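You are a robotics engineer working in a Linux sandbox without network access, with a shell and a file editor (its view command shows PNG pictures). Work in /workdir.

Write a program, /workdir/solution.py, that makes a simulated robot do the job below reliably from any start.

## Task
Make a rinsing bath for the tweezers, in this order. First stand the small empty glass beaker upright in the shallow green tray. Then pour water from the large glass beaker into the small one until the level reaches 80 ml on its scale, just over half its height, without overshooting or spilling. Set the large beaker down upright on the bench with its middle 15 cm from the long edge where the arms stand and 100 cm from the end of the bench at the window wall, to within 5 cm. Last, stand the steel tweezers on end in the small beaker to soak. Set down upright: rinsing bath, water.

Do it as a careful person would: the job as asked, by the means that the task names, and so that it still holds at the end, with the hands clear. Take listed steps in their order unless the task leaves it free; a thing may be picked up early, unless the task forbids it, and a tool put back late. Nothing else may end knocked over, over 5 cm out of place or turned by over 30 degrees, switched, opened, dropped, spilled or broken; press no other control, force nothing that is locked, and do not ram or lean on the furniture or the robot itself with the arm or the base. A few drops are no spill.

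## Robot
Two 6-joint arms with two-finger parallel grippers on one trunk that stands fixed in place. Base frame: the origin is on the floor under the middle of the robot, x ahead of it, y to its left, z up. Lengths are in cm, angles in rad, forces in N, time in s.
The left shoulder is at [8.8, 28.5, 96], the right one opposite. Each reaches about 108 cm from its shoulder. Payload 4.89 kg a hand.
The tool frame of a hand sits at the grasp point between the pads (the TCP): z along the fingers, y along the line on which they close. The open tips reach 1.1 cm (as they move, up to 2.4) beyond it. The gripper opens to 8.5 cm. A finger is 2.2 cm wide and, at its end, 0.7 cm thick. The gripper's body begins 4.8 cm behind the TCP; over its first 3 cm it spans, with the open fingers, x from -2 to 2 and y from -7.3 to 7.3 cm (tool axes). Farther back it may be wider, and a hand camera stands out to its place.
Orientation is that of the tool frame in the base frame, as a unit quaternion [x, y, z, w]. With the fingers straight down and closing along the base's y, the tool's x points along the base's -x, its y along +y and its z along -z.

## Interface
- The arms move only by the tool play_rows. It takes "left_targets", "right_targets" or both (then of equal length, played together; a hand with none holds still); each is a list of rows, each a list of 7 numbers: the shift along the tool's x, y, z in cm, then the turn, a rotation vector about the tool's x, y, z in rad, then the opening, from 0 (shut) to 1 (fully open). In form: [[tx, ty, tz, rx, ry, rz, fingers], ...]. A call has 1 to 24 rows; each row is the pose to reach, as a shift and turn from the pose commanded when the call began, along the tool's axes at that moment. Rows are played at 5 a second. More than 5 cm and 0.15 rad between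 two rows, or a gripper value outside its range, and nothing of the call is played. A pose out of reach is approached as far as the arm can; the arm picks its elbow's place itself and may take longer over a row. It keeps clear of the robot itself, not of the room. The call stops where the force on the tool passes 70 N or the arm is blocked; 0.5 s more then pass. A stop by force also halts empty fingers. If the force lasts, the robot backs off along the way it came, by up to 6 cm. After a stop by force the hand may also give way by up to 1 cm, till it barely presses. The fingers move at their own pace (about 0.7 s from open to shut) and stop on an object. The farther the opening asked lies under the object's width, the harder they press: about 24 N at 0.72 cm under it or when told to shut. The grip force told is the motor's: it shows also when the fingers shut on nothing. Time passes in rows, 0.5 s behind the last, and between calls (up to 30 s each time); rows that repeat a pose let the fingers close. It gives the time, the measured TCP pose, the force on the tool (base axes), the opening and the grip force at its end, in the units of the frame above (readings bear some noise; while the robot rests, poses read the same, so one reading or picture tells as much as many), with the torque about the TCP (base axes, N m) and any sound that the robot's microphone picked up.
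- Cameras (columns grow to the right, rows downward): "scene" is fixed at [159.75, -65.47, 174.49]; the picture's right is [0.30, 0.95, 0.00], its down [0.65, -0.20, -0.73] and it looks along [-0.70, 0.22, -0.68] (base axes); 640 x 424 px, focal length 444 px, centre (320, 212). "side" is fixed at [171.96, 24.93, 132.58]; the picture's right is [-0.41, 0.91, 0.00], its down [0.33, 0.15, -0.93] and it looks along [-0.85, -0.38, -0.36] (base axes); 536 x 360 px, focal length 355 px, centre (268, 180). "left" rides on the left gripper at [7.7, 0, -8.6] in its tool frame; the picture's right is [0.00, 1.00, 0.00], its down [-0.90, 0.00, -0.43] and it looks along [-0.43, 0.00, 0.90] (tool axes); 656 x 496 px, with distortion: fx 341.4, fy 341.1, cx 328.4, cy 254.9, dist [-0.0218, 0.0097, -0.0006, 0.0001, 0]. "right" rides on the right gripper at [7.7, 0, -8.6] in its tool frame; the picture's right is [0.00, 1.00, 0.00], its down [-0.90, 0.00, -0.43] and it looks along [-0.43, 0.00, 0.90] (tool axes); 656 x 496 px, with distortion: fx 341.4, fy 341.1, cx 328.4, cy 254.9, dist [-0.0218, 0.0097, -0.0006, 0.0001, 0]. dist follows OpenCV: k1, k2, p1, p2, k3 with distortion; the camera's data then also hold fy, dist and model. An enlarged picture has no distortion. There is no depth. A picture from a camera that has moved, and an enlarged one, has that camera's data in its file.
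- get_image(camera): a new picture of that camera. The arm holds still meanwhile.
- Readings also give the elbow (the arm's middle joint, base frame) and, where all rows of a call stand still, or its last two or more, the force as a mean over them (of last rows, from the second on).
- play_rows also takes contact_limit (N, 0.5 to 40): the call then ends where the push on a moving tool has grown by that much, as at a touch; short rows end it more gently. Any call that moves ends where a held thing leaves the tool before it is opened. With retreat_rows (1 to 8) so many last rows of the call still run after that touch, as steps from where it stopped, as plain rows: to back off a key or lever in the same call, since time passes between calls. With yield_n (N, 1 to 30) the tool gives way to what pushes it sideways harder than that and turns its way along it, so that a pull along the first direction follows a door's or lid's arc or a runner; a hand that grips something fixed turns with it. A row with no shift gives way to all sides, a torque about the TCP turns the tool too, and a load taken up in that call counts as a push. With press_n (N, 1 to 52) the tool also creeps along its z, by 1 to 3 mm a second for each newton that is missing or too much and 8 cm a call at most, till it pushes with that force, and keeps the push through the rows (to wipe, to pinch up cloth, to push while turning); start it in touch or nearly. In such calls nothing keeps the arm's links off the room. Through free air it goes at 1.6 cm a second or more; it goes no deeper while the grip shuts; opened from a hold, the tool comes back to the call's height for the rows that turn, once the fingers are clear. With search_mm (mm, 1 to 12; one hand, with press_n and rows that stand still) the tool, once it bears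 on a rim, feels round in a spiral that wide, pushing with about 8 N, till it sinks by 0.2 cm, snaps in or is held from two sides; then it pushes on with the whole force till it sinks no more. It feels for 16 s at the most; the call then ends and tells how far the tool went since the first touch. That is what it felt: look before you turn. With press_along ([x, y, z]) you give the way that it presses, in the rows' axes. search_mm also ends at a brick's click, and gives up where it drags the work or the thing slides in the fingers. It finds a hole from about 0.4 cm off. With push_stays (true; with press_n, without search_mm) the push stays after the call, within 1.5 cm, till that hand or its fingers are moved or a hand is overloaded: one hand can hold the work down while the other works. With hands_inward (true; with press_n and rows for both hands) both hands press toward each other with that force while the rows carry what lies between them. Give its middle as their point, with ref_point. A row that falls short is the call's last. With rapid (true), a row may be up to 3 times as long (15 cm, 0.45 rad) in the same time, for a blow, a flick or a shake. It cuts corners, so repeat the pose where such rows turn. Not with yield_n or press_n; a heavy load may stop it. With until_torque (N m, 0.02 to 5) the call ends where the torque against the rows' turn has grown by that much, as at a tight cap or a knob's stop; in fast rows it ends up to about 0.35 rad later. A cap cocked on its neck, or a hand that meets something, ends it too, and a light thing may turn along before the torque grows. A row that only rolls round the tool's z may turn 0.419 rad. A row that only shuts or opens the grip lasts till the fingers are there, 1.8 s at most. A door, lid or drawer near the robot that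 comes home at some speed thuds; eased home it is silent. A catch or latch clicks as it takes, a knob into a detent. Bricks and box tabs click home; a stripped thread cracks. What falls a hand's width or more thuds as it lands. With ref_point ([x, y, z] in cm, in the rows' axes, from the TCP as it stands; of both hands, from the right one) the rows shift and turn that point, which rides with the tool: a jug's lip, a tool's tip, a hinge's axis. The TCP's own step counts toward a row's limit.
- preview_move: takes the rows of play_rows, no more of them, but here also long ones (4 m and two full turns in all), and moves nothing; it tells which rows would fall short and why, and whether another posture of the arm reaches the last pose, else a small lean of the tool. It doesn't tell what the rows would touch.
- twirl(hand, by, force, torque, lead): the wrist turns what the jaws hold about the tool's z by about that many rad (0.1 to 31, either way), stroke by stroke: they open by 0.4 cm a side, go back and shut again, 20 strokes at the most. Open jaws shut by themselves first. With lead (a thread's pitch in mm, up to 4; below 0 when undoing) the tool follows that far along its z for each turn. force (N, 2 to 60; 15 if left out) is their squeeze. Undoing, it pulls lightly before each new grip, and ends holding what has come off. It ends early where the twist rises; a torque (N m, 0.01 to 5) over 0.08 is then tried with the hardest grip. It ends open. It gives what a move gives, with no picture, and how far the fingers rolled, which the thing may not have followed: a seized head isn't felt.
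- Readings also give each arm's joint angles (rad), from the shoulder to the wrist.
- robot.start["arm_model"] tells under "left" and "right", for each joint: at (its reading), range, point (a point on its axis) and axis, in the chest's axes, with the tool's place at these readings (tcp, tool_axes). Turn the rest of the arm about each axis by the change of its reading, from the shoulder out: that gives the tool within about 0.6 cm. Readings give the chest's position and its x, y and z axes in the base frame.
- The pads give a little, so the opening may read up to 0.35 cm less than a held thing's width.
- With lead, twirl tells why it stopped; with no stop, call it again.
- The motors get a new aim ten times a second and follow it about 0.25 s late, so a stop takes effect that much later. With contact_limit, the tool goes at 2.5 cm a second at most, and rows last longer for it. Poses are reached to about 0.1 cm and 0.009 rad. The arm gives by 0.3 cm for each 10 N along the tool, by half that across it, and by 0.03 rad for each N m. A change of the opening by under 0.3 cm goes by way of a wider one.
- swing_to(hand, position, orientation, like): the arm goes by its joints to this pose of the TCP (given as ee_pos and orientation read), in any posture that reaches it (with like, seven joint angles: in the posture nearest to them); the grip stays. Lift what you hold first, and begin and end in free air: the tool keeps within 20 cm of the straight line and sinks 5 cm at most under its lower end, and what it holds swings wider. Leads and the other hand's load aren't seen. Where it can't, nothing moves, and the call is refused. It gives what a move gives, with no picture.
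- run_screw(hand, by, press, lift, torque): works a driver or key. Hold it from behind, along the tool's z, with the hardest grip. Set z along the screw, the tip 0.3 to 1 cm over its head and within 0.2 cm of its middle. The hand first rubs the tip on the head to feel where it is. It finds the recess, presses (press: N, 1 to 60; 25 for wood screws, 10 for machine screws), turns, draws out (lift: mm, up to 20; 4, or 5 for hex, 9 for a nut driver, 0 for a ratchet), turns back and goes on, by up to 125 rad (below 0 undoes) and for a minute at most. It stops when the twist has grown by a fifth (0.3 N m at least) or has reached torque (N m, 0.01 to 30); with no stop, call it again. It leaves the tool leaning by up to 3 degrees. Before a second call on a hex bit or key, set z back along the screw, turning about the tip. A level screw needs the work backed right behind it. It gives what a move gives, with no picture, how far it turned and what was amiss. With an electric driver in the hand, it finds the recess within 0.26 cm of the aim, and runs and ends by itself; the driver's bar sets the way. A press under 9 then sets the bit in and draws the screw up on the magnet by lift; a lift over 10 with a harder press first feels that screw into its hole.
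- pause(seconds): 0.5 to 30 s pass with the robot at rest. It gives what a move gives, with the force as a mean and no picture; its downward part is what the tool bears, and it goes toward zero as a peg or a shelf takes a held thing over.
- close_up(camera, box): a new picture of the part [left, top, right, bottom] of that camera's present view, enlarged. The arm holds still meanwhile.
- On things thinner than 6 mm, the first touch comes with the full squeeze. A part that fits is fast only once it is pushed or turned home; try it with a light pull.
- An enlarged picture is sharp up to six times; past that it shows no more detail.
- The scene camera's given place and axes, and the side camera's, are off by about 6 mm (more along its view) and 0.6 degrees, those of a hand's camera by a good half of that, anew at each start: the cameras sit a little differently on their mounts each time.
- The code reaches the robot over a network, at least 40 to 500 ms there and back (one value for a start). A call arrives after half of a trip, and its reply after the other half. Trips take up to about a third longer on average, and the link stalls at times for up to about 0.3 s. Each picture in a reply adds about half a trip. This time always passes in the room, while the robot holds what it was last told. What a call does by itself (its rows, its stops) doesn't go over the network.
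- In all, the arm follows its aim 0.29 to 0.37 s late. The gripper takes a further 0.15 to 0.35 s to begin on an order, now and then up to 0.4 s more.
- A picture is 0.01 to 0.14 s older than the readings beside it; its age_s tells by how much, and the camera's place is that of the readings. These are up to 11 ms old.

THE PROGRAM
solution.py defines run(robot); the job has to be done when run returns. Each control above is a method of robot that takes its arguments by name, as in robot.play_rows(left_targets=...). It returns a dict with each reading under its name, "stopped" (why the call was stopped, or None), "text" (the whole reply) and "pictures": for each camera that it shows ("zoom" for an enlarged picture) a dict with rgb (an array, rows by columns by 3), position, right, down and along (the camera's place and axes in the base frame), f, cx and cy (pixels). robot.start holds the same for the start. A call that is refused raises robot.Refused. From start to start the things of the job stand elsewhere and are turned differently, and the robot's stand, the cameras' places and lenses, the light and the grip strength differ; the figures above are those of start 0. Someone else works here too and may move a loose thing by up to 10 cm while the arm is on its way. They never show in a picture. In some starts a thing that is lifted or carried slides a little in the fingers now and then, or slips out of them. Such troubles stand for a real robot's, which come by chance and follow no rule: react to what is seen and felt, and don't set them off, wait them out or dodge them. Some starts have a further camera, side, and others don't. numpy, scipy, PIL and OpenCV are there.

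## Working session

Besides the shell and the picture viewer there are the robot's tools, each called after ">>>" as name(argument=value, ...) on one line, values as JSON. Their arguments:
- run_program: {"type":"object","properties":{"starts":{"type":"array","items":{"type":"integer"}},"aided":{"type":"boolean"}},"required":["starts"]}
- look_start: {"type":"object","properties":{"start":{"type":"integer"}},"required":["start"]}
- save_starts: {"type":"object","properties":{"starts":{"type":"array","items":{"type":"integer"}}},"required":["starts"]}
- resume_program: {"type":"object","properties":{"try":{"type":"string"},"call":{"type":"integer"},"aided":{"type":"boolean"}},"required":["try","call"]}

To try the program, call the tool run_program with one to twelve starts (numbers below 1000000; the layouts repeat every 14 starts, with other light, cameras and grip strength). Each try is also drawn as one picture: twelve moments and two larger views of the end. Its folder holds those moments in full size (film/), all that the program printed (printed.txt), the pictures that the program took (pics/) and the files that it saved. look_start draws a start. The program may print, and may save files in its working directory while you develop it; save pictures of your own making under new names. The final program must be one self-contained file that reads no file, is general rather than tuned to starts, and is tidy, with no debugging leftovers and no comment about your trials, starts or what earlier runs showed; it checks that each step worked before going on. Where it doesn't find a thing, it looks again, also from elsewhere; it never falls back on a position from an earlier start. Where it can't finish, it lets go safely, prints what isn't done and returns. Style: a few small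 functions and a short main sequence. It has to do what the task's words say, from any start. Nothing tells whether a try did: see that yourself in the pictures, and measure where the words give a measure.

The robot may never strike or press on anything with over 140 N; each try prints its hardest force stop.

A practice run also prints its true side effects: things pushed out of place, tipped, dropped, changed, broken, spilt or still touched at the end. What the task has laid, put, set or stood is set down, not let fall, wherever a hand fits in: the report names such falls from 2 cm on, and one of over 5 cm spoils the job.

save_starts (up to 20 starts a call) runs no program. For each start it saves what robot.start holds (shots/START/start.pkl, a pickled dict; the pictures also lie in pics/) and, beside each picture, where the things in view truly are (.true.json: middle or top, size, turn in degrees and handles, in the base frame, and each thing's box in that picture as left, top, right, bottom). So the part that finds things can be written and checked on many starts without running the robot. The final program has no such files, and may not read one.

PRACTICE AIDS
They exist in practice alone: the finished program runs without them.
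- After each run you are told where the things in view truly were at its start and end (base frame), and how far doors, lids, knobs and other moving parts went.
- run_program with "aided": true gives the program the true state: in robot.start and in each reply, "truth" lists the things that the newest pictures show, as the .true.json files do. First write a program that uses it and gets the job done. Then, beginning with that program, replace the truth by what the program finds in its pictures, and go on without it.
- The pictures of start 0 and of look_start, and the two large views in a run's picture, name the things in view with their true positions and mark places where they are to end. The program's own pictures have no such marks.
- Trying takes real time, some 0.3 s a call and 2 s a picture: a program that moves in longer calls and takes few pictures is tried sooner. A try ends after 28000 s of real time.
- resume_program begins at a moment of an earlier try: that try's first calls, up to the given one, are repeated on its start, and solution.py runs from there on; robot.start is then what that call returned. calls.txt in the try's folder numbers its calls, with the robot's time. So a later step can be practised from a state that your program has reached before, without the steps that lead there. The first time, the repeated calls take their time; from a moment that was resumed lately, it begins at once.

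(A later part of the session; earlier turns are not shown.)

>>> run_program(starts=[9,10,16,17,18,19,20,21,22,25,26,27], aided=true)

```text
start 9: the program ran to its end; ended at 328 s after 182 calls; force stops 0; side effects: none; picture: runs/010_start9/film.png
truly, at the start (base frame, cm): small rinsing beaker middle [49.1, 18.7, 78.5], turned 147.0 degrees; good cell tray top [32.8, -7.0, 75.2], turned 122.0 degrees; water beaker middle [44.4, 9.0, 79.7], turned 179.0 degrees; bench back strip top [41.0, -55.0, 75.0], turned 90.0 degrees; steel tweezers middle [34.6, -25.6, 75.4], turned -83.0 degrees; blue sponge bowl middle [55.2, 37.0, 78.4], turned 90.0 degrees; sliding cell contact middle [66.2, 25.3, 78.5], slid to 0.0 (shut 0.0, open 1.5); sponge middle [42.0, 42.0, 76.6]; iron plug middle [70.5, -19.5, 79.6], turned 90.0 degrees; load test key middle [70.2, 24.0, 77.8], slid to -0.0 (shut 0.0, open 0.3); lithium cell middle [68.0, 33.2, 76.3], turned 180.0 degrees; lithium cell middle [68.0, 35.8, 76.3], turned 180.0 degrees; cell tester middle [68.2, 20.7, 77.1], turned 90.0 degrees; lithium cell middle [68.0, 38.4, 76.3], turned 180.0 degrees; aluminium heat sink middle [59.5, -34.5, 76.4], turned 102.0 degrees; lithium cell middle [68.0, 41.0, 76.3], turned -180.0 degrees
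truly, at the end (base frame, cm): small rinsing beaker middle [33.0, -6.8, 78.9], turned 147.0 degrees; good cell tray top [32.8, -7.0, 75.2], turned 122.0 degrees; water beaker middle [43.0, -20.0, 79.7], turned 179.0 degrees; bench back strip top [41.0, -55.0, 75.0], turned 90.0 degrees; steel tweezers middle [33.4, -5.9, 80.8], turned 43.0 degrees; sponge middle [42.0, 42.0, 76.6]; mint pen cup middle [59.5, -45.5, 79.6], turned 90.0 degrees; blue sponge bowl middle [55.2, 37.0, 78.4], turned 90.0 degrees; bench rag middle [40.7, 61.3, 75.3], its own corners [[47.6, 53.8, 75.3], [48.0, 67.8, 75.3], [34.1, 68.5, 75.5], [33.7, 54.6, 75.3]], 100% lying open; aluminium heat sink middle [59.5, -34.5, 76.4], turned 102.0 degrees; glue gun middle [65.7, -61.7, 76.3], turned 82.0 degrees; lithium cell middle [68.0, 48.8, 76.3], turned -180.0 degrees; lithium cell middle [68.0, 46.2, 76.3], turned 180.0 degrees; lithium cell middle [68.0, 43.6, 76.3], turned -180.0 degrees; lithium cell middle [68.0, 41.0, 76.3], turned -180.0 degrees; glue gun trigger middle [65.6, -61.2, 76.3], turned to -0.0 degrees (shut 0.0, open 20.0)
truly, parts that move: sliding cell contact slides from 0 (shut) to 15 (open) mm: 0 at the start, 0 to 0 on the way, 0 at the end; load test key slides from 0 (shut) to 3 (open) mm: -0 at the start, -0 to -0 on the way, -0 at the end; power strip switch turns from -12 (shut) to 12 (open) degrees: 12 at the start, 12 to 12 on the way, 12 at the end; tweezers leg turns from 0 (shut) to 5 (open) degrees: -0 at the start, -0 to 1.8 on the way, -0 at the end; glue gun trigger turns from 0 (shut) to 20 (open) degrees: -0 at the start, -0 to -0 on the way, -0 at the end
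The level stands at 78 ml.
Trying to stand the tweezers in the bath: a finger came down on something.
The rinsing bath is made.

start 10: the program ran to its end; ended at 491 s after 276 calls; force stops 0; side effects: none; picture: runs/010_start10/film.png
truly, at the start (base frame, cm): small rinsing beaker middle [43.1, 23.5, 78.5], turned 45.0 degrees; good cell tray top [43.8, -4.7, 75.2], turned 34.0 degrees; water beaker middle [46.9, 10.8, 79.7], turned -148.0 degrees; bench back strip top [51.0, -60.0, 75.0], turned 90.0 degrees; steel tweezers middle [61.9, -35.3, 75.4], turned 101.0 degrees; blue sponge bowl middle [65.2, 32.0, 78.4], turned 90.0 degrees; sponge middle [52.0, 37.0, 76.6]; lithium cell middle [78.0, 38.6, 76.3], turned -180.0 degrees; lithium cell middle [78.0, 36.0, 76.3], turned -180.0 degrees; lithium cell middle [78.0, 41.2, 76.3], turned 180.0 degrees; lithium cell middle [78.0, 33.4, 76.3], turned 180.0 degrees; lithium cell middle [78.0, 43.8, 76.3], turned -180.0 degrees; untested cell tray middle [78.0, 36.0, 76.1], turned 90.0 degrees; lithium cell middle [78.0, 30.8, 76.3], turned 180.0 degrees; lithium cell middle [78.0, 28.2, 76.3], turned 180.0 degrees; sliding cell contact middle [76.2, 20.3, 78.5], slid to 0.0 (shut 0.0, open 1.5)
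truly, at the end (base frame, cm): small rinsing beaker middle [43.7, -4.6, 78.9], turned 44.0 degrees; good cell tray top [43.8, -4.7, 75.2], turned 34.0 degrees; water beaker middle [52.9, -25.2, 79.7], turned -148.0 degrees; bench back strip top [51.0, -60.0, 75.0], turned 90.0 degrees; steel tweezers middle [44.4, -3.7, 80.8], turned 37.0 degrees; sponge middle [52.0, 37.0, 76.6]; bench rag middle [50.7, 56.3, 75.3], its own corners [[57.6, 48.8, 75.3], [58.0, 62.8, 75.3], [44.1, 63.5, 75.5], [43.7, 49.6, 75.3]], 100% lying open; mint pen cup middle [69.5, -50.5, 79.6], turned 90.0 degrees; blue sponge bowl middle [65.2, 32.0, 78.4], turned 90.0 degrees; aluminium heat sink middle [69.5, -39.5, 76.4], turned 102.0 degrees
truly, parts that move: sliding cell contact slides from 0 (shut) to 15 (open) mm: 0 at the start, 0 to 0 on the way, 0 at the end; tweezers leg turns from 0 (shut) to 5 (open) degrees: -0 at the start, -0 to 4.8 on the way, -0 at the end; power strip switch turns from -12 (shut) to 12 (open) degrees: 12 at the start, 12 to 12 on the way, 12 at the end; glue gun trigger turns from 0 (shut) to 20 (open) degrees: -0 at the start, -0 to -0 on the way, -0 at the end; load test key slides from 0 (shut) to 3 (open) mm: -0 at the start, -0 to -0 on the way, -0 at the end
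Trying to stand the small beaker in the tray: the small beaker is not where it was seen.
The level stands at 82 ml.
Trying to stand the tweezers in the bath: the right hand fell short of its aim.
Backing off: the right hand fell short of its aim.
Backing off: the right hand fell short of its aim.
Trying to stand the tweezers in the bath: the tweezers are not in sight.
Trying to stand the tweezers in the bath: the tweezers are not in sight.
Trying to stand the tweezers in the bath: the hand met something over the tweezers.
Trying to stand the tweezers in the bath: the small beaker is not where it was seen.
Trying to stand the tweezers in the bath: the tweezers are not in sight.
Not done: stand the tweezers in the bath.

start 16: the program ran to its end; ended at 276 s after 154 calls; force stops 0; side effects: none; picture: runs/010_start16/film.png
truly, at the start (base frame, cm): small rinsing beaker middle [37.8, 19.7, 78.5], turned 115.0 degrees; good cell tray top [40.9, -12.2, 75.2], turned 87.0 degrees; water beaker middle [47.2, 7.6, 79.7], turned 166.0 degrees; bench back strip top [46.0, -60.0, 75.0], turned 90.0 degrees; blue sponge bowl middle [60.2, 32.0, 78.4], turned 90.0 degrees; sliding cell contact middle [71.2, 20.3, 78.5], slid to 0.0 (shut 0.0, open 1.5); sponge middle [47.0, 37.0, 76.6]; good cell tray middle [40.9, -12.2, 76.3], turned 87.0 degrees; load test key middle [75.2, 19.0, 77.8], slid to -0.0 (shut 0.0, open 0.3); cell tester middle [73.2, 15.7, 77.1], turned 90.0 degrees; iron plug middle [75.5, -24.5, 79.6], turned 90.0 degrees; lithium cell middle [73.0, 28.2, 76.3], turned 180.0 degrees; lithium cell middle [73.0, 30.8, 76.3], turned 180.0 degrees; lithium cell middle [73.0, 33.4, 76.3], turned 180.0 degrees; lithium cell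 middle [73.0, 36.0, 76.3], turned -180.0 degrees; power strip switch middle [75.5, -5.0, 78.5], turned to 12.0 degrees (shut -12.0, open 12.0)
truly, at the end (base frame, cm): small rinsing beaker middle [40.9, -12.4, 78.9], turned 115.0 degrees; good cell tray top [40.9, -12.2, 75.2], turned 87.0 degrees; water beaker middle [48.0, -25.1, 79.7], turned 151.0 degrees; bench back strip top [46.0, -60.0, 75.0], turned 90.0 degrees; steel tweezers middle [41.3, -11.5, 80.8], turned 40.0 degrees; sponge middle [47.0, 37.0, 76.6]; bench rag middle [45.7, 56.3, 75.3], its own corners [[52.6, 48.8, 75.3], [53.0, 62.8, 75.3], [39.1, 63.5, 75.5], [38.7, 49.6, 75.3]], 100% lying open; mint pen cup middle [64.5, -50.5, 79.6], turned 90.0 degrees; blue sponge bowl middle [60.2, 32.0, 78.4], turned 90.0 degrees; aluminium heat sink middle [64.5, -39.5, 76.4], turned 102.0 degrees; lithium cell middle [73.0, 43.8, 76.3], turned -180.0 degrees; lithium cell middle [73.0, 41.2, 76.3], turned 180.0 degrees
truly, parts that move: sliding cell contact slides from 0 (shut) to 15 (open) mm: 0 at the start, 0 to 0 on the way, 0 at the end; load test key slides from 0 (shut) to 3 (open) mm: -0 at the start, -0 to -0 on the way, -0 at the end; power strip switch turns from -12 (shut) to 12 (open) degrees: 12 at the start, 12 to 12 on the way, 12 at the end; tweezers leg turns from 0 (shut) to 5 (open) degrees: -0 at the start, -0 to 1.8 on the way, -0 at the end; glue gun trigger turns from 0 (shut) to 20 (open) degrees: -0 at the start, -0 to -0 on the way, -0 at the end
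The level stands at 78 ml.
The rinsing bath is made.

start 17: the program ran to its end; ended at 272 s after 150 calls; force stops 0; side effects: none; picture: runs/010_start17/film.png
truly, at the start (base frame, cm): small rinsing beaker middle [47.4, 20.8, 78.5], turned -84.0 degrees; good cell tray top [59.0, -10.9, 75.2], turned -27.0 degrees; water beaker middle [58.4, 16.9, 79.7], turned -162.0 degrees; bench back strip top [51.0, -60.0, 75.0], turned 90.0 degrees; steel tweezers middle [46.2, -53.4, 75.4], turned 25.0 degrees; blue sponge bowl middle [65.2, 32.0, 78.4], turned 90.0 degrees; sponge middle [52.0, 37.0, 76.6]; sliding cell contact middle [76.2, 20.3, 78.5], slid to 0.0 (shut 0.0, open 1.5); good cell tray middle [59.0, -10.9, 76.3], turned -27.0 degrees; lithium cell middle [78.0, 28.2, 76.3], turned 180.0 degrees; lithium cell middle [78.0, 30.8, 76.3], turned 180.0 degrees; lithium cell middle [78.0, 33.4, 76.3], turned 180.0 degrees; load test key middle [80.2, 19.0, 77.8], slid to -0.0 (shut 0.0, open 0.3); lithium cell middle [78.0, 36.0, 76.3], turned -180.0 degrees; cell tester middle [78.2, 15.7, 77.1], turned 90.0 degrees; untested cell tray middle [78.0, 36.0, 76.1], turned 90.0 degrees
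truly, at the end (base frame, cm): small rinsing beaker middle [58.9, -10.6, 78.9], turned -84.0 degrees; good cell tray top [59.0, -10.9, 75.2], turned -27.0 degrees; water beaker middle [53.0, -25.1, 79.7], turned -94.0 degrees; bench back strip top [51.0, -60.0, 75.0], turned 90.0 degrees; steel tweezers middle [59.5, -10.0, 80.8], turned 35.0 degrees; sponge middle [52.0, 37.0, 76.6]; bench rag middle [50.7, 56.3, 75.3], its own corners [[57.6, 48.8, 75.3], [58.0, 62.8, 75.3], [44.1, 63.5, 75.5], [43.7, 49.6, 75.3]], 100% lying open; mint pen cup middle [69.5, -50.5, 79.6], turned 90.0 degrees; blue sponge bowl middle [65.2, 32.0, 78.4], turned 90.0 degrees; aluminium heat sink middle [69.5, -39.5, 76.4], turned 102.0 degrees
truly, parts that move: sliding cell contact slides from 0 (shut) to 15 (open) mm: 0 at the start, 0 to 0 on the way, 0 at the end; load test key slides from 0 (shut) to 3 (open) mm: -0 at the start, -0 to -0 on the way, -0 at the end; tweezers leg turns from 0 (shut) to 5 (open) degrees: -0 at the start, -0 to 3.8 on the way, -0 at the end; glue gun trigger turns from 0 (shut) to 20 (open) degrees: -0 at the start, -0 to -0 on the way, -0 at the end; power strip switch turns from -12 (shut) to 12 (open) degrees: 12 at the start, 12 to 12 on the way, 12 at the end
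The level stands at 92 ml.
The rinsing bath is made.

start 18: the program ran to its end; ended at 486 s after 269 calls; force stops 0; side effects: none; picture: runs/010_start18/film.png
truly, at the start (base frame, cm): small rinsing beaker middle [50.0, 15.2, 78.5], turned 177.0 degrees; good cell tray top [40.8, -6.1, 75.2], turned 108.0 degrees; water beaker middle [42.1, 6.1, 79.7], turned 7.0 degrees; bench back strip top [46.0, -60.0, 75.0], turned 90.0 degrees; steel tweezers middle [46.6, -51.6, 75.4], turned 27.0 degrees; sliding cell contact middle [71.2, 20.3, 78.5], slid to 0.0 (shut 0.0, open 1.5); blue sponge bowl middle [60.2, 32.0, 78.4], turned 90.0 degrees; load test key middle [75.2, 19.0, 77.8], slid to -0.0 (shut 0.0, open 0.3); cell tester middle [73.2, 15.7, 77.1], turned 90.0 degrees; lithium cell middle [73.0, 28.2, 76.3], turned 180.0 degrees; lithium cell middle [73.0, 30.8, 76.3], turned 180.0 degrees; lithium cell middle [73.0, 33.4, 76.3], turned 180.0 degrees; lithium cell middle [73.0, 36.0, 76.3], turned -180.0 degrees; untested cell tray middle [73.0, 36.0, 76.1], turned 90.0 degrees; sponge middle [47.0, 37.0, 76.6]; lithium cell middle [73.0, 38.6, 76.3], turned -180.0 degrees
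truly, at the end (base frame, cm): small rinsing beaker middle [40.8, -6.1, 78.9], turned 176.0 degrees; good cell tray top [40.8, -6.1, 75.2], turned 108.0 degrees; water beaker middle [42.6, 5.9, 79.7], turned 8.0 degrees; bench back strip top [46.0, -60.0, 75.0], turned 90.0 degrees; steel tweezers middle [46.6, -51.6, 75.4], turned 27.0 degrees; tweezers leg middle [47.9, -51.5, 75.4], turned to -0.0 degrees (shut 0.0, open 5.0); sponge middle [47.0, 37.0, 76.6]; bench rag middle [45.7, 56.3, 75.3], its own corners [[52.6, 48.8, 75.3], [53.0, 62.8, 75.3], [39.1, 63.5, 75.5], [38.7, 49.6, 75.3]], 100% lying open; mint pen cup middle [64.5, -50.5, 79.6], turned 90.0 degrees; blue sponge bowl middle [60.2, 32.0, 78.4], turned 90.0 degrees; aluminium heat sink middle [64.5, -39.5, 76.4], turned 102.0 degrees
truly, parts that move: sliding cell contact slides from 0 (shut) to 15 (open) mm: 0 at the start, 0 to 0 on the way, 0 at the end; load test key slides from 0 (shut) to 3 (open) mm: -0 at the start, -0 to -0 on the way, -0 at the end; tweezers leg turns from 0 (shut) to 5 (open) degrees: -0 at the start, -0 to -0 on the way, -0 at the end; glue gun trigger turns from 0 (shut) to 20 (open) degrees: -0 at the start, -0 to -0 on the way, -0 at the end; power strip switch turns from -12 (shut) to 12 (open) degrees: 12 at the start, 12 to 12 on the way, 12 at the end
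Trying to pour water up to 80 ml: the left hand finds no free way to its work.
Trying to pour water up to 80 ml: the left hand finds no free way to its work.
Trying to pour water up to 80 ml: the left hand finds no free way to its work.
Trying to pour water up to 80 ml: the left hand finds no free way to its work.
Trying to pour water up to 80 ml: the large beaker's spout is not clear to see.
Trying to pour water up to 80 ml: the left hand finds no free way to its work.
Not done: pour water up to 80 ml; set the large beaker down in its place; stand the tweezers in the bath.

start 19: the program ran to its end; ended at 503 s after 278 calls; force stops 0; side effects: water beaker is still touched; picture: runs/010_start19/film.png
truly, at the start (base frame, cm): small rinsing beaker middle [42.1, 18.3, 78.5], turned -105.0 degrees; good cell tray top [50.4, -7.5, 75.2], turned -62.0 degrees; water beaker middle [52.7, 12.1, 79.7], turned 2.0 degrees; bench back strip top [51.0, -65.0, 75.0], turned 90.0 degrees; steel tweezers middle [45.4, -61.4, 75.4], turned -77.0 degrees; blue sponge bowl middle [65.2, 27.0, 78.4], turned 90.0 degrees; sponge middle [52.0, 32.0, 76.6]; sliding cell contact middle [76.2, 15.3, 78.5], slid to 0.0 (shut 0.0, open 1.5); load test key middle [80.2, 14.0, 77.8], slid to -0.0 (shut 0.0, open 0.3); lithium cell middle [78.0, 23.2, 76.3], turned 180.0 degrees; good cell tray middle [50.4, -7.5, 76.3], turned -62.0 degrees; cell tester middle [78.2, 10.7, 77.1], turned 90.0 degrees; lithium cell middle [78.0, 25.8, 76.3], turned 180.0 degrees; lithium cell middle [78.0, 28.4, 76.3], turned 180.0 degrees; lithium cell middle [78.0, 31.0, 76.3], turned -180.0 degrees; untested cell tray middle [78.0, 31.0, 76.1], turned 90.0 degrees
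truly, at the end (base frame, cm): small rinsing beaker middle [50.4, -7.2, 78.9], turned -105.0 degrees; good cell tray top [50.4, -7.5, 75.2], turned -62.0 degrees; water beaker middle [58.5, -12.1, 86.3], turned -28.0 degrees; bench back strip top [51.0, -65.0, 75.0], turned 90.0 degrees; steel tweezers middle [45.4, -61.4, 75.4], turned -77.0 degrees; good cell tray middle [50.4, -7.5, 76.3], turned -62.0 degrees; power strip switch middle [80.5, -10.0, 78.5], turned to 12.0 degrees (shut -12.0, open 12.0); iron plug middle [80.5, -29.5, 79.6], turned 90.0 degrees; cell tester middle [78.2, 10.7, 77.1], turned 90.0 degrees; sliding cell contact middle [76.2, 15.3, 78.5], slid to 0.0 (shut 0.0, open 1.5); load test key middle [80.2, 14.0, 77.8], slid to -0.0 (shut 0.0, open 0.3); aluminium heat sink middle [69.5, -44.5, 76.4], turned 102.0 degrees; tweezers leg middle [45.2, -62.7, 75.4], turned to -0.0 degrees (shut 0.0, open 5.0); iron stand middle [93.0, -22.0, 77.1], turned 90.0 degrees; brown scrap bowl middle [84.0, -41.5, 76.4], turned 90.0 degrees; pen middle [89.0, 12.0, 75.5], turned 102.0 degrees
truly, parts that move: sliding cell contact slides from 0 (shut) to 15 (open) mm: 0 at the start, 0 to 0 on the way, 0 at the end; load test key slides from 0 (shut) to 3 (open) mm: -0 at the start, -0 to -0 on the way, -0 at the end; tweezers leg turns from 0 (shut) to 5 (open) degrees: -0 at the start, -0 to -0 on the way, -0 at the end; glue gun trigger turns from 0 (shut) to 20 (open) degrees: -0 at the start, -0 to -0 on the way, -0 at the end; power strip switch turns from -12 (shut) to 12 (open) degrees: 12 at the start, 12 to 12 on the way, 12 at the end
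Trying to pour water up to 80 ml: the left hand finds no free way to its work.
Trying to pour water up to 80 ml: the left hand finds no free way to its work.
Trying to pour water up to 80 ml: the left hand finds no free way to its work.
Trying to pour water up to 80 ml: the left hand finds no free way to its work.
Trying to pour water up to 80 ml: the large beaker's spout is not clear to see.
Trying to pour water up to 80 ml: the large beaker has slid in the fingers.
Backing off: the left hand fell short of its aim.
Backing off: the left hand fell short of its aim.
Not done: pour water up to 80 ml; set the large beaker down in its place; stand the tweezers in the bath.

start 20: the program ran to its end; ended at 360 s after 175 calls; force stops 0; side effects: none; picture: runs/010_start20/film.png
truly, at the start (base frame, cm): small rinsing beaker middle [35.8, 21.1, 78.5], turned -97.0 degrees; good cell tray top [37.7, -14.5, 75.2], turned 18.0 degrees; water beaker middle [46.1, 13.2, 79.7], turned 90.0 degrees; bench back strip top [46.0, -65.0, 75.0], turned 90.0 degrees; steel tweezers middle [38.3, -51.9, 75.4], turned 29.0 degrees; blue sponge bowl middle [60.2, 27.0, 78.4], turned 90.0 degrees; sliding cell contact middle [71.2, 15.3, 78.5], slid to 0.0 (shut 0.0, open 1.5); lithium cell middle [73.0, 23.2, 76.3], turned 180.0 degrees; lithium cell middle [73.0, 25.8, 76.3], turned 180.0 degrees; sponge middle [47.0, 32.0, 76.6]; load test key middle [75.2, 14.0, 77.8], slid to -0.0 (shut 0.0, open 0.3); lithium cell middle [73.0, 28.4, 76.3], turned 180.0 degrees; lithium cell middle [73.0, 31.0, 76.3], turned -180.0 degrees; untested cell tray middle [73.0, 31.0, 76.1], turned 90.0 degrees; lithium cell middle [73.0, 33.6, 76.3], turned -180.0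 degrees; cell tester middle [73.2, 10.7, 77.1], turned 90.0 degrees
truly, at the end (base frame, cm): small rinsing beaker middle [37.7, -14.6, 78.9], turned -100.0 degrees; good cell tray top [37.7, -14.5, 75.2], turned 18.0 degrees; water beaker middle [48.0, -30.1, 79.7], turned 90.0 degrees; bench back strip top [46.0, -65.0, 75.0], turned 90.0 degrees; steel tweezers middle [38.1, -13.8, 80.8], turned 40.0 degrees; bench rag middle [45.7, 51.3, 75.3], its own corners [[52.6, 43.8, 75.3], [53.0, 57.8, 75.3], [39.1, 58.5, 75.5], [38.7, 44.6, 75.3]], 100% lying open; sponge middle [47.0, 32.0, 76.6]; mint pen cup middle [64.5, -55.5, 79.6], turned 90.0 degrees; aluminium heat sink middle [64.5, -44.5, 76.4], turned 102.0 degrees; blue sponge bowl middle [60.2, 27.0, 78.4], turned 90.0 degrees; tweezers leg middle [38.9, -13.7, 81.8], turned to -0.0 degrees (shut 0.0, open 5.0)
truly, parts that move: sliding cell contact slides from 0 (shut) to 15 (open) mm: 0 at the start, 0 to 0 on the way, 0 at the end; load test key slides from 0 (shut) to 3 (open) mm: -0 at the start, -0 to -0 on the way, -0 at the end; power strip switch turns from -12 (shut) to 12 (open) degrees: 12 at the start, 12 to 12 on the way, 12 at the end; tweezers leg turns from 0 (shut) to 5 (open) degrees: -0 at the start, -0 to 2.4 on the way, -0 at the end; glue gun trigger turns from 0 (shut) to 20 (open) degrees: -0 at the start, -0 to -0 on the way, -0 at the end
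Trying to stand the small beaker in the tray: the small beaker is not where it was seen.
The level stands at 79 ml.
The rinsing bath is made.

start 21: the program ran to its end; ended at 674 s after 391 calls; force stops 0; side effects: none; picture: runs/010_start21/film.png
truly, at the start (base frame, cm): small rinsing beaker middle [35.0, 21.5, 78.5], turned 55.0 degrees; good cell tray top [51.3, -5.8, 75.2], turned 133.0 degrees; water beaker middle [53.4, 13.9, 79.7], turned 70.0 degrees; bench back strip top [41.0, -60.0, 75.0], turned 90.0 degrees; steel tweezers middle [43.2, -48.4, 75.4], turned 72.0 degrees; sliding cell contact middle [66.2, 20.3, 78.5], slid to 0.0 (shut 0.0, open 1.5); load test key middle [70.2, 19.0, 77.8], slid to -0.0 (shut 0.0, open 0.3); blue sponge bowl middle [55.2, 32.0, 78.4], turned 90.0 degrees; lithium cell middle [68.0, 28.2, 76.3], turned 180.0 degrees; cell tester middle [68.2, 15.7, 77.1], turned 90.0 degrees; lithium cell middle [68.0, 30.8, 76.3], turned 180.0 degrees; lithium cell middle [68.0, 33.4, 76.3], turned 180.0 degrees; iron plug middle [70.5, -24.5, 79.6], turned 90.0 degrees; lithium cell middle [68.0, 36.0, 76.3], turned -180.0 degrees; untested cell tray middle [68.0, 36.0, 76.1], turned 90.0 degrees; lithium cell middle [68.0, 38.6, 76.3], turned -180.0 degrees
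truly, at the end (base frame, cm): small rinsing beaker middle [51.2, -5.9, 78.9], turned 59.0 degrees; good cell tray top [51.3, -5.8, 75.2], turned 133.0 degrees; water beaker middle [43.0, -25.3, 79.7], turned 73.0 degrees; bench back strip top [41.0, -60.0, 75.0], turned 90.0 degrees; steel tweezers middle [51.8, -5.0, 80.8], turned 45.0 degrees; sponge middle [42.0, 37.0, 76.6]; bench rag middle [40.7, 56.3, 75.3], its own corners [[47.6, 48.8, 75.3], [48.0, 62.8, 75.3], [34.1, 63.5, 75.5], [33.7, 49.6, 75.3]], 100% lying open; mint pen cup middle [59.5, -50.5, 79.6], turned 90.0 degrees; blue sponge bowl middle [55.2, 32.0, 78.4], turned 90.0 degrees; aluminium heat sink middle [59.5, -39.5, 76.4], turned 102.0 degrees; lithium cell middle [68.0, 43.8, 76.3], turned -180.0 degrees; lithium cell middle [68.0, 41.2, 76.3], turned 180.0 degrees; lithium cell middle [68.0, 38.6, 76.3], turned -180.0 degrees; lithium cell middle [68.0, 36.0, 76.3], turned -180.0 degrees; glue gun middle [65.7, -66.7, 76.3], turned 82.0 degrees; untested cell tray middle [68.0, 36.0, 76.1], turned 90.0 degrees
truly, parts that move: sliding cell contact slides from 0 (shut) to 15 (open) mm: 0 at the start, 0 to 0 on the way, 0 at the end; load test key slides from 0 (shut) to 3 (open) mm: -0 at the start, -0 to -0 on the way, -0 at the end; power strip switch turns from -12 (shut) to 12 (open) degrees: 12 at the start, 12 to 12 on the way, 12 at the end; tweezers leg turns from 0 (shut) to 5 (open) degrees: -0 at the start, -0 to 2.2 on the way, -0 at the end; glue gun trigger turns from 0 (shut) to 20 (open) degrees: -0 at the start, -0 to -0 on the way, -0 at the end
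Trying to stand the small beaker in the tray: the small beaker is not where it was seen.
Trying to pour water up to 80 ml: the left hand finds no free way to its work.
Trying to pour water up to 80 ml: the left hand finds no free way to its work.
Trying to pour water up to 80 ml: the left hand finds no free way to its work.
Trying to pour water up to 80 ml: the left hand finds no free way to its work.
The level stands at 91 ml.
Trying to set the large beaker down in its place: the left hand fell short of its aim.
The rinsing bath is made.

start 22: the program ran to its end; ended at 566 s after 315 calls; force stops 0; side effects: none; picture: runs/010_start22/film.png
truly, at the start (base frame, cm): small rinsing beaker middle [39.7, 25.3, 78.5], turned 29.0 degrees; good cell tray top [41.6, -1.4, 75.2], turned -57.0 degrees; water beaker middle [54.8, 17.8, 79.7], turned 74.0 degrees; bench back strip top [46.0, -60.0, 75.0], turned 90.0 degrees; steel tweezers middle [39.7, -43.6, 75.4], turned -61.0 degrees; blue sponge bowl middle [60.2, 32.0, 78.4], turned 90.0 degrees; iron plug middle [75.5, -24.5, 79.6], turned 90.0 degrees; sponge middle [47.0, 37.0, 76.6]; aluminium heat sink middle [64.5, -39.5, 76.4], turned 102.0 degrees; sliding cell contact middle [71.2, 20.3, 78.5], slid to 0.0 (shut 0.0, open 1.5); lithium cell middle [73.0, 30.8, 76.3], turned 180.0 degrees; lithium cell middle [73.0, 28.2, 76.3], turned 180.0 degrees; lithium cell middle [73.0, 33.4, 76.3], turned 180.0 degrees; power strip switch middle [75.5, -5.0, 78.5], turned to 12.0 degrees (shut -12.0, open 12.0); lithium cell middle [73.0, 36.0, 76.3], turned -180.0 degrees; lithium cell middle [73.0, 38.6, 76.3], turned -180.0 degrees
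truly, at the end (base frame, cm): small rinsing beaker middle [41.6, -1.7, 78.9], turned 29.0 degrees; good cell tray top [41.6, -1.4, 75.2], turned -57.0 degrees; water beaker middle [48.2, -25.3, 79.7], turned -27.0 degrees; bench back strip top [46.0, -60.0, 75.0], turned 90.0 degrees; steel tweezers middle [42.0, -0.7, 80.8], turned 46.0 degrees; sponge middle [47.0, 37.0, 76.6]; mint pen cup middle [64.5, -50.5, 79.6], turned 90.0 degrees; blue sponge bowl middle [60.2, 32.0, 78.4], turned 90.0 degrees; aluminium heat sink middle [64.5, -39.5, 76.4], turned 102.0 degrees
truly, parts that move: sliding cell contact slides from 0 (shut) to 15 (open) mm: 0 at the start, 0 to 0 on the way, 0 at the end; power strip switch turns from -12 (shut) to 12 (open) degrees: 12 at the start, 12 to 12 on the way, 12 at the end; tweezers leg turns from 0 (shut) to 5 (open) degrees: -0 at the start, -0 to 3.3 on the way, -0 at the end; glue gun trigger turns from 0 (shut) to 20 (open) degrees: -0 at the start, -0 to -0 on the way, -0 at the end; load test key slides from 0 (shut) to 3 (open) mm: -0 at the start, -0 to -0 on the way, -0 at the end
Trying to pour water up to 80 ml: the left hand finds no free way to its work.
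Trying to pour water up to 80 ml: the left hand finds no free way to its work.
Trying to pour water up to 80 ml: the left hand finds no free way to its work.
Trying to pour water up to 80 ml: the left hand finds no free way to its work.
The level stands at 83 ml.
The rinsing bath is made.

start 25: the program ran to its end; ended at 539 s after 287 calls; force stops 6, the hardest at 113 N; side effects: none; picture: runs/010_start25/film.png
truly, at the start (base frame, cm): small rinsing beaker middle [32.1, 19.6, 78.5], turned -1.0 degrees; good cell tray top [41.2, -6.5, 75.2], turned 54.0 degrees; water beaker middle [36.0, 10.3, 79.7], turned 131.0 degrees; bench back strip top [41.0, -60.0, 75.0], turned 90.0 degrees; steel tweezers middle [41.3, -54.9, 75.4], turned -72.0 degrees; sliding cell contact middle [66.2, 20.3, 78.5], slid to 0.0 (shut 0.0, open 1.5); load test key middle [70.2, 19.0, 77.8], slid to -0.0 (shut 0.0, open 0.3); lithium cell middle [68.0, 28.2, 76.3], turned 180.0 degrees; lithium cell middle [68.0, 30.8, 76.3], turned 180.0 degrees; lithium cell middle [68.0, 33.4, 76.3], turned 180.0 degrees; blue sponge bowl middle [55.2, 32.0, 78.4], turned 90.0 degrees; lithium cell middle [68.0, 36.0, 76.3], turned -180.0 degrees; untested cell tray middle [68.0, 36.0, 76.1], turned 90.0 degrees; lithium cell middle [68.0, 38.6, 76.3], turned -180.0 degrees; cell tester middle [68.2, 15.7, 77.1], turned 90.0 degrees; lithium cell middle [68.0, 41.2, 76.3], turned 180.0 degrees
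truly, at the end (base frame, cm): small rinsing beaker middle [40.8, -6.7, 78.9], turned -1.0 degrees; good cell tray top [41.2, -6.5, 75.2], turned 54.0 degrees; water beaker middle [36.0, 10.3, 79.7], turned 131.0 degrees; bench back strip top [41.0, -60.0, 75.0], turned 90.0 degrees; steel tweezers middle [41.3, -54.9, 75.4], turned -72.0 degrees; sponge middle [42.0, 37.0, 76.6]; tweezers leg middle [41.2, -56.3, 75.4], turned to -0.0 degrees (shut 0.0, open 5.0); mint pen cup middle [59.5, -50.5, 79.6], turned 90.0 degrees; blue sponge bowl middle [55.2, 32.0, 78.4], turned 90.0 degrees; aluminium heat sink middle [59.5, -39.5, 76.4], turned 102.0 degrees; glue gun middle [65.7, -66.7, 76.3], turned 82.0 degrees; glue gun trigger middle [65.6, -66.2, 76.3], turned to -0.0 degrees (shut 0.0, open 20.0)
truly, parts that move: sliding cell contact slides from 0 (shut) to 15 (open) mm: 0 at the start, 0 to 0 on the way, 0 at the end; load test key slides from 0 (shut) to 3 (open) mm: -0 at the start, -0 to -0 on the way, -0 at the end; tweezers leg turns from 0 (shut) to 5 (open) degrees: -0 at the start, -0 to -0 on the way, -0 at the end; glue gun trigger turns from 0 (shut) to 20 (open) degrees: -0 at the start, -0 to -0 on the way, -0 at the end; power strip switch turns from -12 (shut) to 12 (open) degrees: 12 at the start, 12 to 12 on the way, 12 at the end
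Trying to pour water up to 80 ml: the left arm stopped: stopped in row 23 (right hand): the force on the tool passed its limit at 113 N (the readings are from after the stop) (hand on the other arm); the commanded pose is now the measured one.
Trying to pour water up to 80 ml: the left arm stopped: stopped in row 22 (right hand): the force on the tool passed its limit at 88 N (the readings are from after the stop) (hand on the other arm); the commanded pose is now the measured one.
Trying to pour water up to 80 ml: the left arm stopped: stopped in row 20 (left hand): the force on the tool passed its limit at 88 N (the readings are from after the stop) (hand on the other arm); the commanded pose is now the measured one.
Trying to pour water up to 80 ml: the left arm stopped: stopped in row 19 (left hand): the force on the tool passed its limit at 83 N (the readings are from after the stop) (hand on the other arm); the commanded pose is now the measured one.
Trying to pour water up to 80 ml: the left arm stopped: stopped in row 19 (left hand): the force on the tool passed its limit at 89 N (the readings are from after the stop) (hand on the other arm); the commanded pose is now the measured one.
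Trying to pour water up to 80 ml: the left arm stopped: stopped in row 19 (left hand): the force on the tool passed its limit at 82 N (the readings are from after the stop) (hand on the other arm); the commanded pose is now the measured one.
Not done: pour water up to 80 ml; set the large beaker down in its place; stand the tweezers in the bath.

start 26: the program ran to its end; ended at 311 s after 192 calls; force stops 0; side effects: none; picture: runs/010_start26/film.png
truly, at the start (base frame, cm): small rinsing beaker middle [53.2, 23.6, 78.5], turned 5.0 degrees; good cell tray top [48.5, -4.3, 75.2], turned 43.0 degrees; water beaker middle [62.5, 13.4, 79.7], turned -51.0 degrees; bench back strip top [51.0, -60.0, 75.0], turned 90.0 degrees; steel tweezers middle [49.4, -41.6, 75.4], turned 27.0 degrees; iron plug middle [80.5, -24.5, 79.6], turned 90.0 degrees; aluminium heat sink middle [69.5, -39.5, 76.4], turned 102.0 degrees; blue sponge bowl middle [65.2, 32.0, 78.4], turned 90.0 degrees; power strip switch middle [80.5, -5.0, 78.5], turned to 12.0 degrees (shut -12.0, open 12.0); good cell tray middle [48.5, -4.3, 76.3], turned 43.0 degrees; tweezers leg middle [50.7, -41.5, 75.4], turned to -0.0 degrees (shut 0.0, open 5.0); sliding cell contact middle [76.2, 20.3, 78.5], slid to 0.0 (shut 0.0, open 1.5); sponge middle [52.0, 37.0, 76.6]; brown scrap bowl middle [84.0, -36.5, 76.4], turned 90.0 degrees; mint pen cup middle [69.5, -50.5, 79.6], turned 90.0 degrees; load test key middle [80.2, 19.0, 77.8], slid to -0.0 (shut 0.0, open 0.3)
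truly, at the end (base frame, cm): small rinsing beaker middle [48.4, -4.1, 78.9], turned 5.0 degrees; good cell tray top [48.5, -4.3, 75.2], turned 43.0 degrees; water beaker middle [52.8, -25.1, 79.7], turned -106.0 degrees; bench back strip top [51.0, -60.0, 75.0], turned 90.0 degrees; steel tweezers middle [49.2, -3.5, 80.8], turned 28.0 degrees; sponge middle [52.0, 37.0, 76.6]; bench rag middle [50.7, 56.3, 75.3], its own corners [[57.6, 48.8, 75.3], [58.0, 62.8, 75.3], [44.1, 63.5, 75.5], [43.7, 49.6, 75.3]], 100% lying open; mint pen cup middle [69.5, -50.5, 79.6], turned 90.0 degrees; blue sponge bowl middle [65.2, 32.0, 78.4], turned 90.0 degrees; aluminium heat sink middle [69.5, -39.5, 76.4], turned 102.0 degrees
truly, parts that move: power strip switch turns from -12 (shut) to 12 (open) degrees: 12 at the start, 12 to 12 on the way, 12 at the end; tweezers leg turns from 0 (shut) to 5 (open) degrees: -0 at the start, -0 to 3.3 on the way, -0 at the end; sliding cell contact slides from 0 (shut) to 15 (open) mm: 0 at the start, 0 to 0 on the way, 0 at the end; load test key slides from 0 (shut) to 3 (open) mm: -0 at the start, -0 to -0 on the way, -0 at the end; glue gun trigger turns from 0 (shut) to 20 (open) degrees: -0 at the start, -0 to -0 on the way, -0 at the end
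Trying to pour water up to 80 ml: the left hand finds no free way to its work.
Trying to pour water up to 80 ml: the left hand finds no free way to its work.
The level stands at 80 ml.
The rinsing bath is made.

start 27: the program ran to its end; ended at 485 s after 276 calls; force stops 4, the hardest at 104 N; side effects: none; picture: runs/010_start27/film.png
truly, at the start (base frame, cm): small rinsing beaker middle [43.1, 19.9, 78.5], turned -11.0 degrees; good cell tray top [42.7, -12.7, 75.2], turned -73.0 degrees; water beaker middle [43.0, 8.9, 79.7], turned 82.0 degrees; bench back strip top [46.0, -65.0, 75.0], turned 90.0 degrees; steel tweezers middle [43.8, -38.7, 75.4], turned 162.0 degrees; blue sponge bowl middle [60.2, 27.0, 78.4], turned 90.0 degrees; sponge middle [47.0, 32.0, 76.6]; sliding cell contact middle [71.2, 15.3, 78.5], slid to 0.0 (shut 0.0, open 1.5); lithium cell middle [73.0, 25.8, 76.3], turned 180.0 degrees; lithium cell middle [73.0, 28.4, 76.3], turned 180.0 degrees; lithium cell middle [73.0, 23.2, 76.3], turned 180.0 degrees; lithium cell middle [73.0, 31.0, 76.3], turned -180.0 degrees; lithium cell middle [73.0, 33.6, 76.3], turned -180.0 degrees; untested cell tray middle [73.0, 31.0, 76.1], turned 90.0 degrees; lithium cell middle [73.0, 36.2, 76.3], turned 180.0 degrees; load test key middle [75.2, 14.0, 77.8], slid to -0.0 (shut 0.0, open 0.3)
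truly, at the end (base frame, cm): small rinsing beaker middle [42.4, -12.5, 78.9], turned -10.0 degrees; good cell tray top [42.7, -12.7, 75.2], turned -73.0 degrees; water beaker middle [43.4, 8.9, 79.7], turned 84.0 degrees; bench back strip top [46.0, -65.0, 75.0], turned 90.0 degrees; steel tweezers middle [43.8, -38.7, 75.4], turned 162.0 degrees; bench rag middle [45.7, 51.3, 75.3], its own corners [[52.6, 43.8, 75.3], [53.0, 57.8, 75.3], [39.1, 58.5, 75.5], [38.7, 44.6, 75.3]], 100% lying open; tweezers leg middle [42.8, -37.8, 75.4], turned to -0.0 degrees (shut 0.0, open 5.0); sponge middle [47.0, 32.0, 76.6]; mint pen cup middle [64.5, -55.5, 79.6], turned 90.0 degrees; aluminium heat sink middle [64.5, -44.5, 76.4], turned 102.0 degrees; blue sponge bowl middle [60.2, 27.0, 78.4], turned 90.0 degrees
truly, parts that move: sliding cell contact slides from 0 (shut) to 15 (open) mm: 0 at the start, 0 to 0 on the way, 0 at the end; load test key slides from 0 (shut) to 3 (open) mm: -0 at the start, -0 to -0 on the way, -0 at the end; tweezers leg turns from 0 (shut) to 5 (open) degrees: -0 at the start, -0 to -0 on the way, -0 at the end; glue gun trigger turns from 0 (shut) to 20 (open) degrees: -0 at the start, -0 to -0 on the way, -0 at the end; power strip switch turns from -12 (shut) to 12 (open) degrees: 12 at the start, 12 to 12 on the way, 12 at the end
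Trying to pour water up to 80 ml: the left arm stopped: stopped in row 3 (left hand): the force on the tool passed its limit at 104 N (the readings are from after the stop) (hand on the other arm); the commanded pose is now the measured one.
Trying to pour water up to 80 ml: the left arm stopped: stopped in row 4 (left hand): the force on the tool passed its limit at 97 N (the readings are from after the stop) (hand on the other arm); the commanded pose is now the measured one.
Trying to pour water up to 80 ml: the left hand finds no free way to its work.
Trying to pour water up to 80 ml: the left arm stopped: stopped in row 3 (left hand): the force on the tool passed its limit at 74 N (the readings are from after the stop) (hand on the other arm); the commanded pose is now the measured one.
Trying to pour water up to 80 ml: the small beaker is not where it was seen.
Trying to pour water up to 80 ml: the left arm stopped: stopped in row 3 (left hand): the force on the tool passed its limit at 75 N (the readings are from after the stop) (hand on the other arm); the commanded pose is now the measured one.
Not done: pour water up to 80 ml; set the large beaker down in its place; stand the tweezers in the bath.
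```

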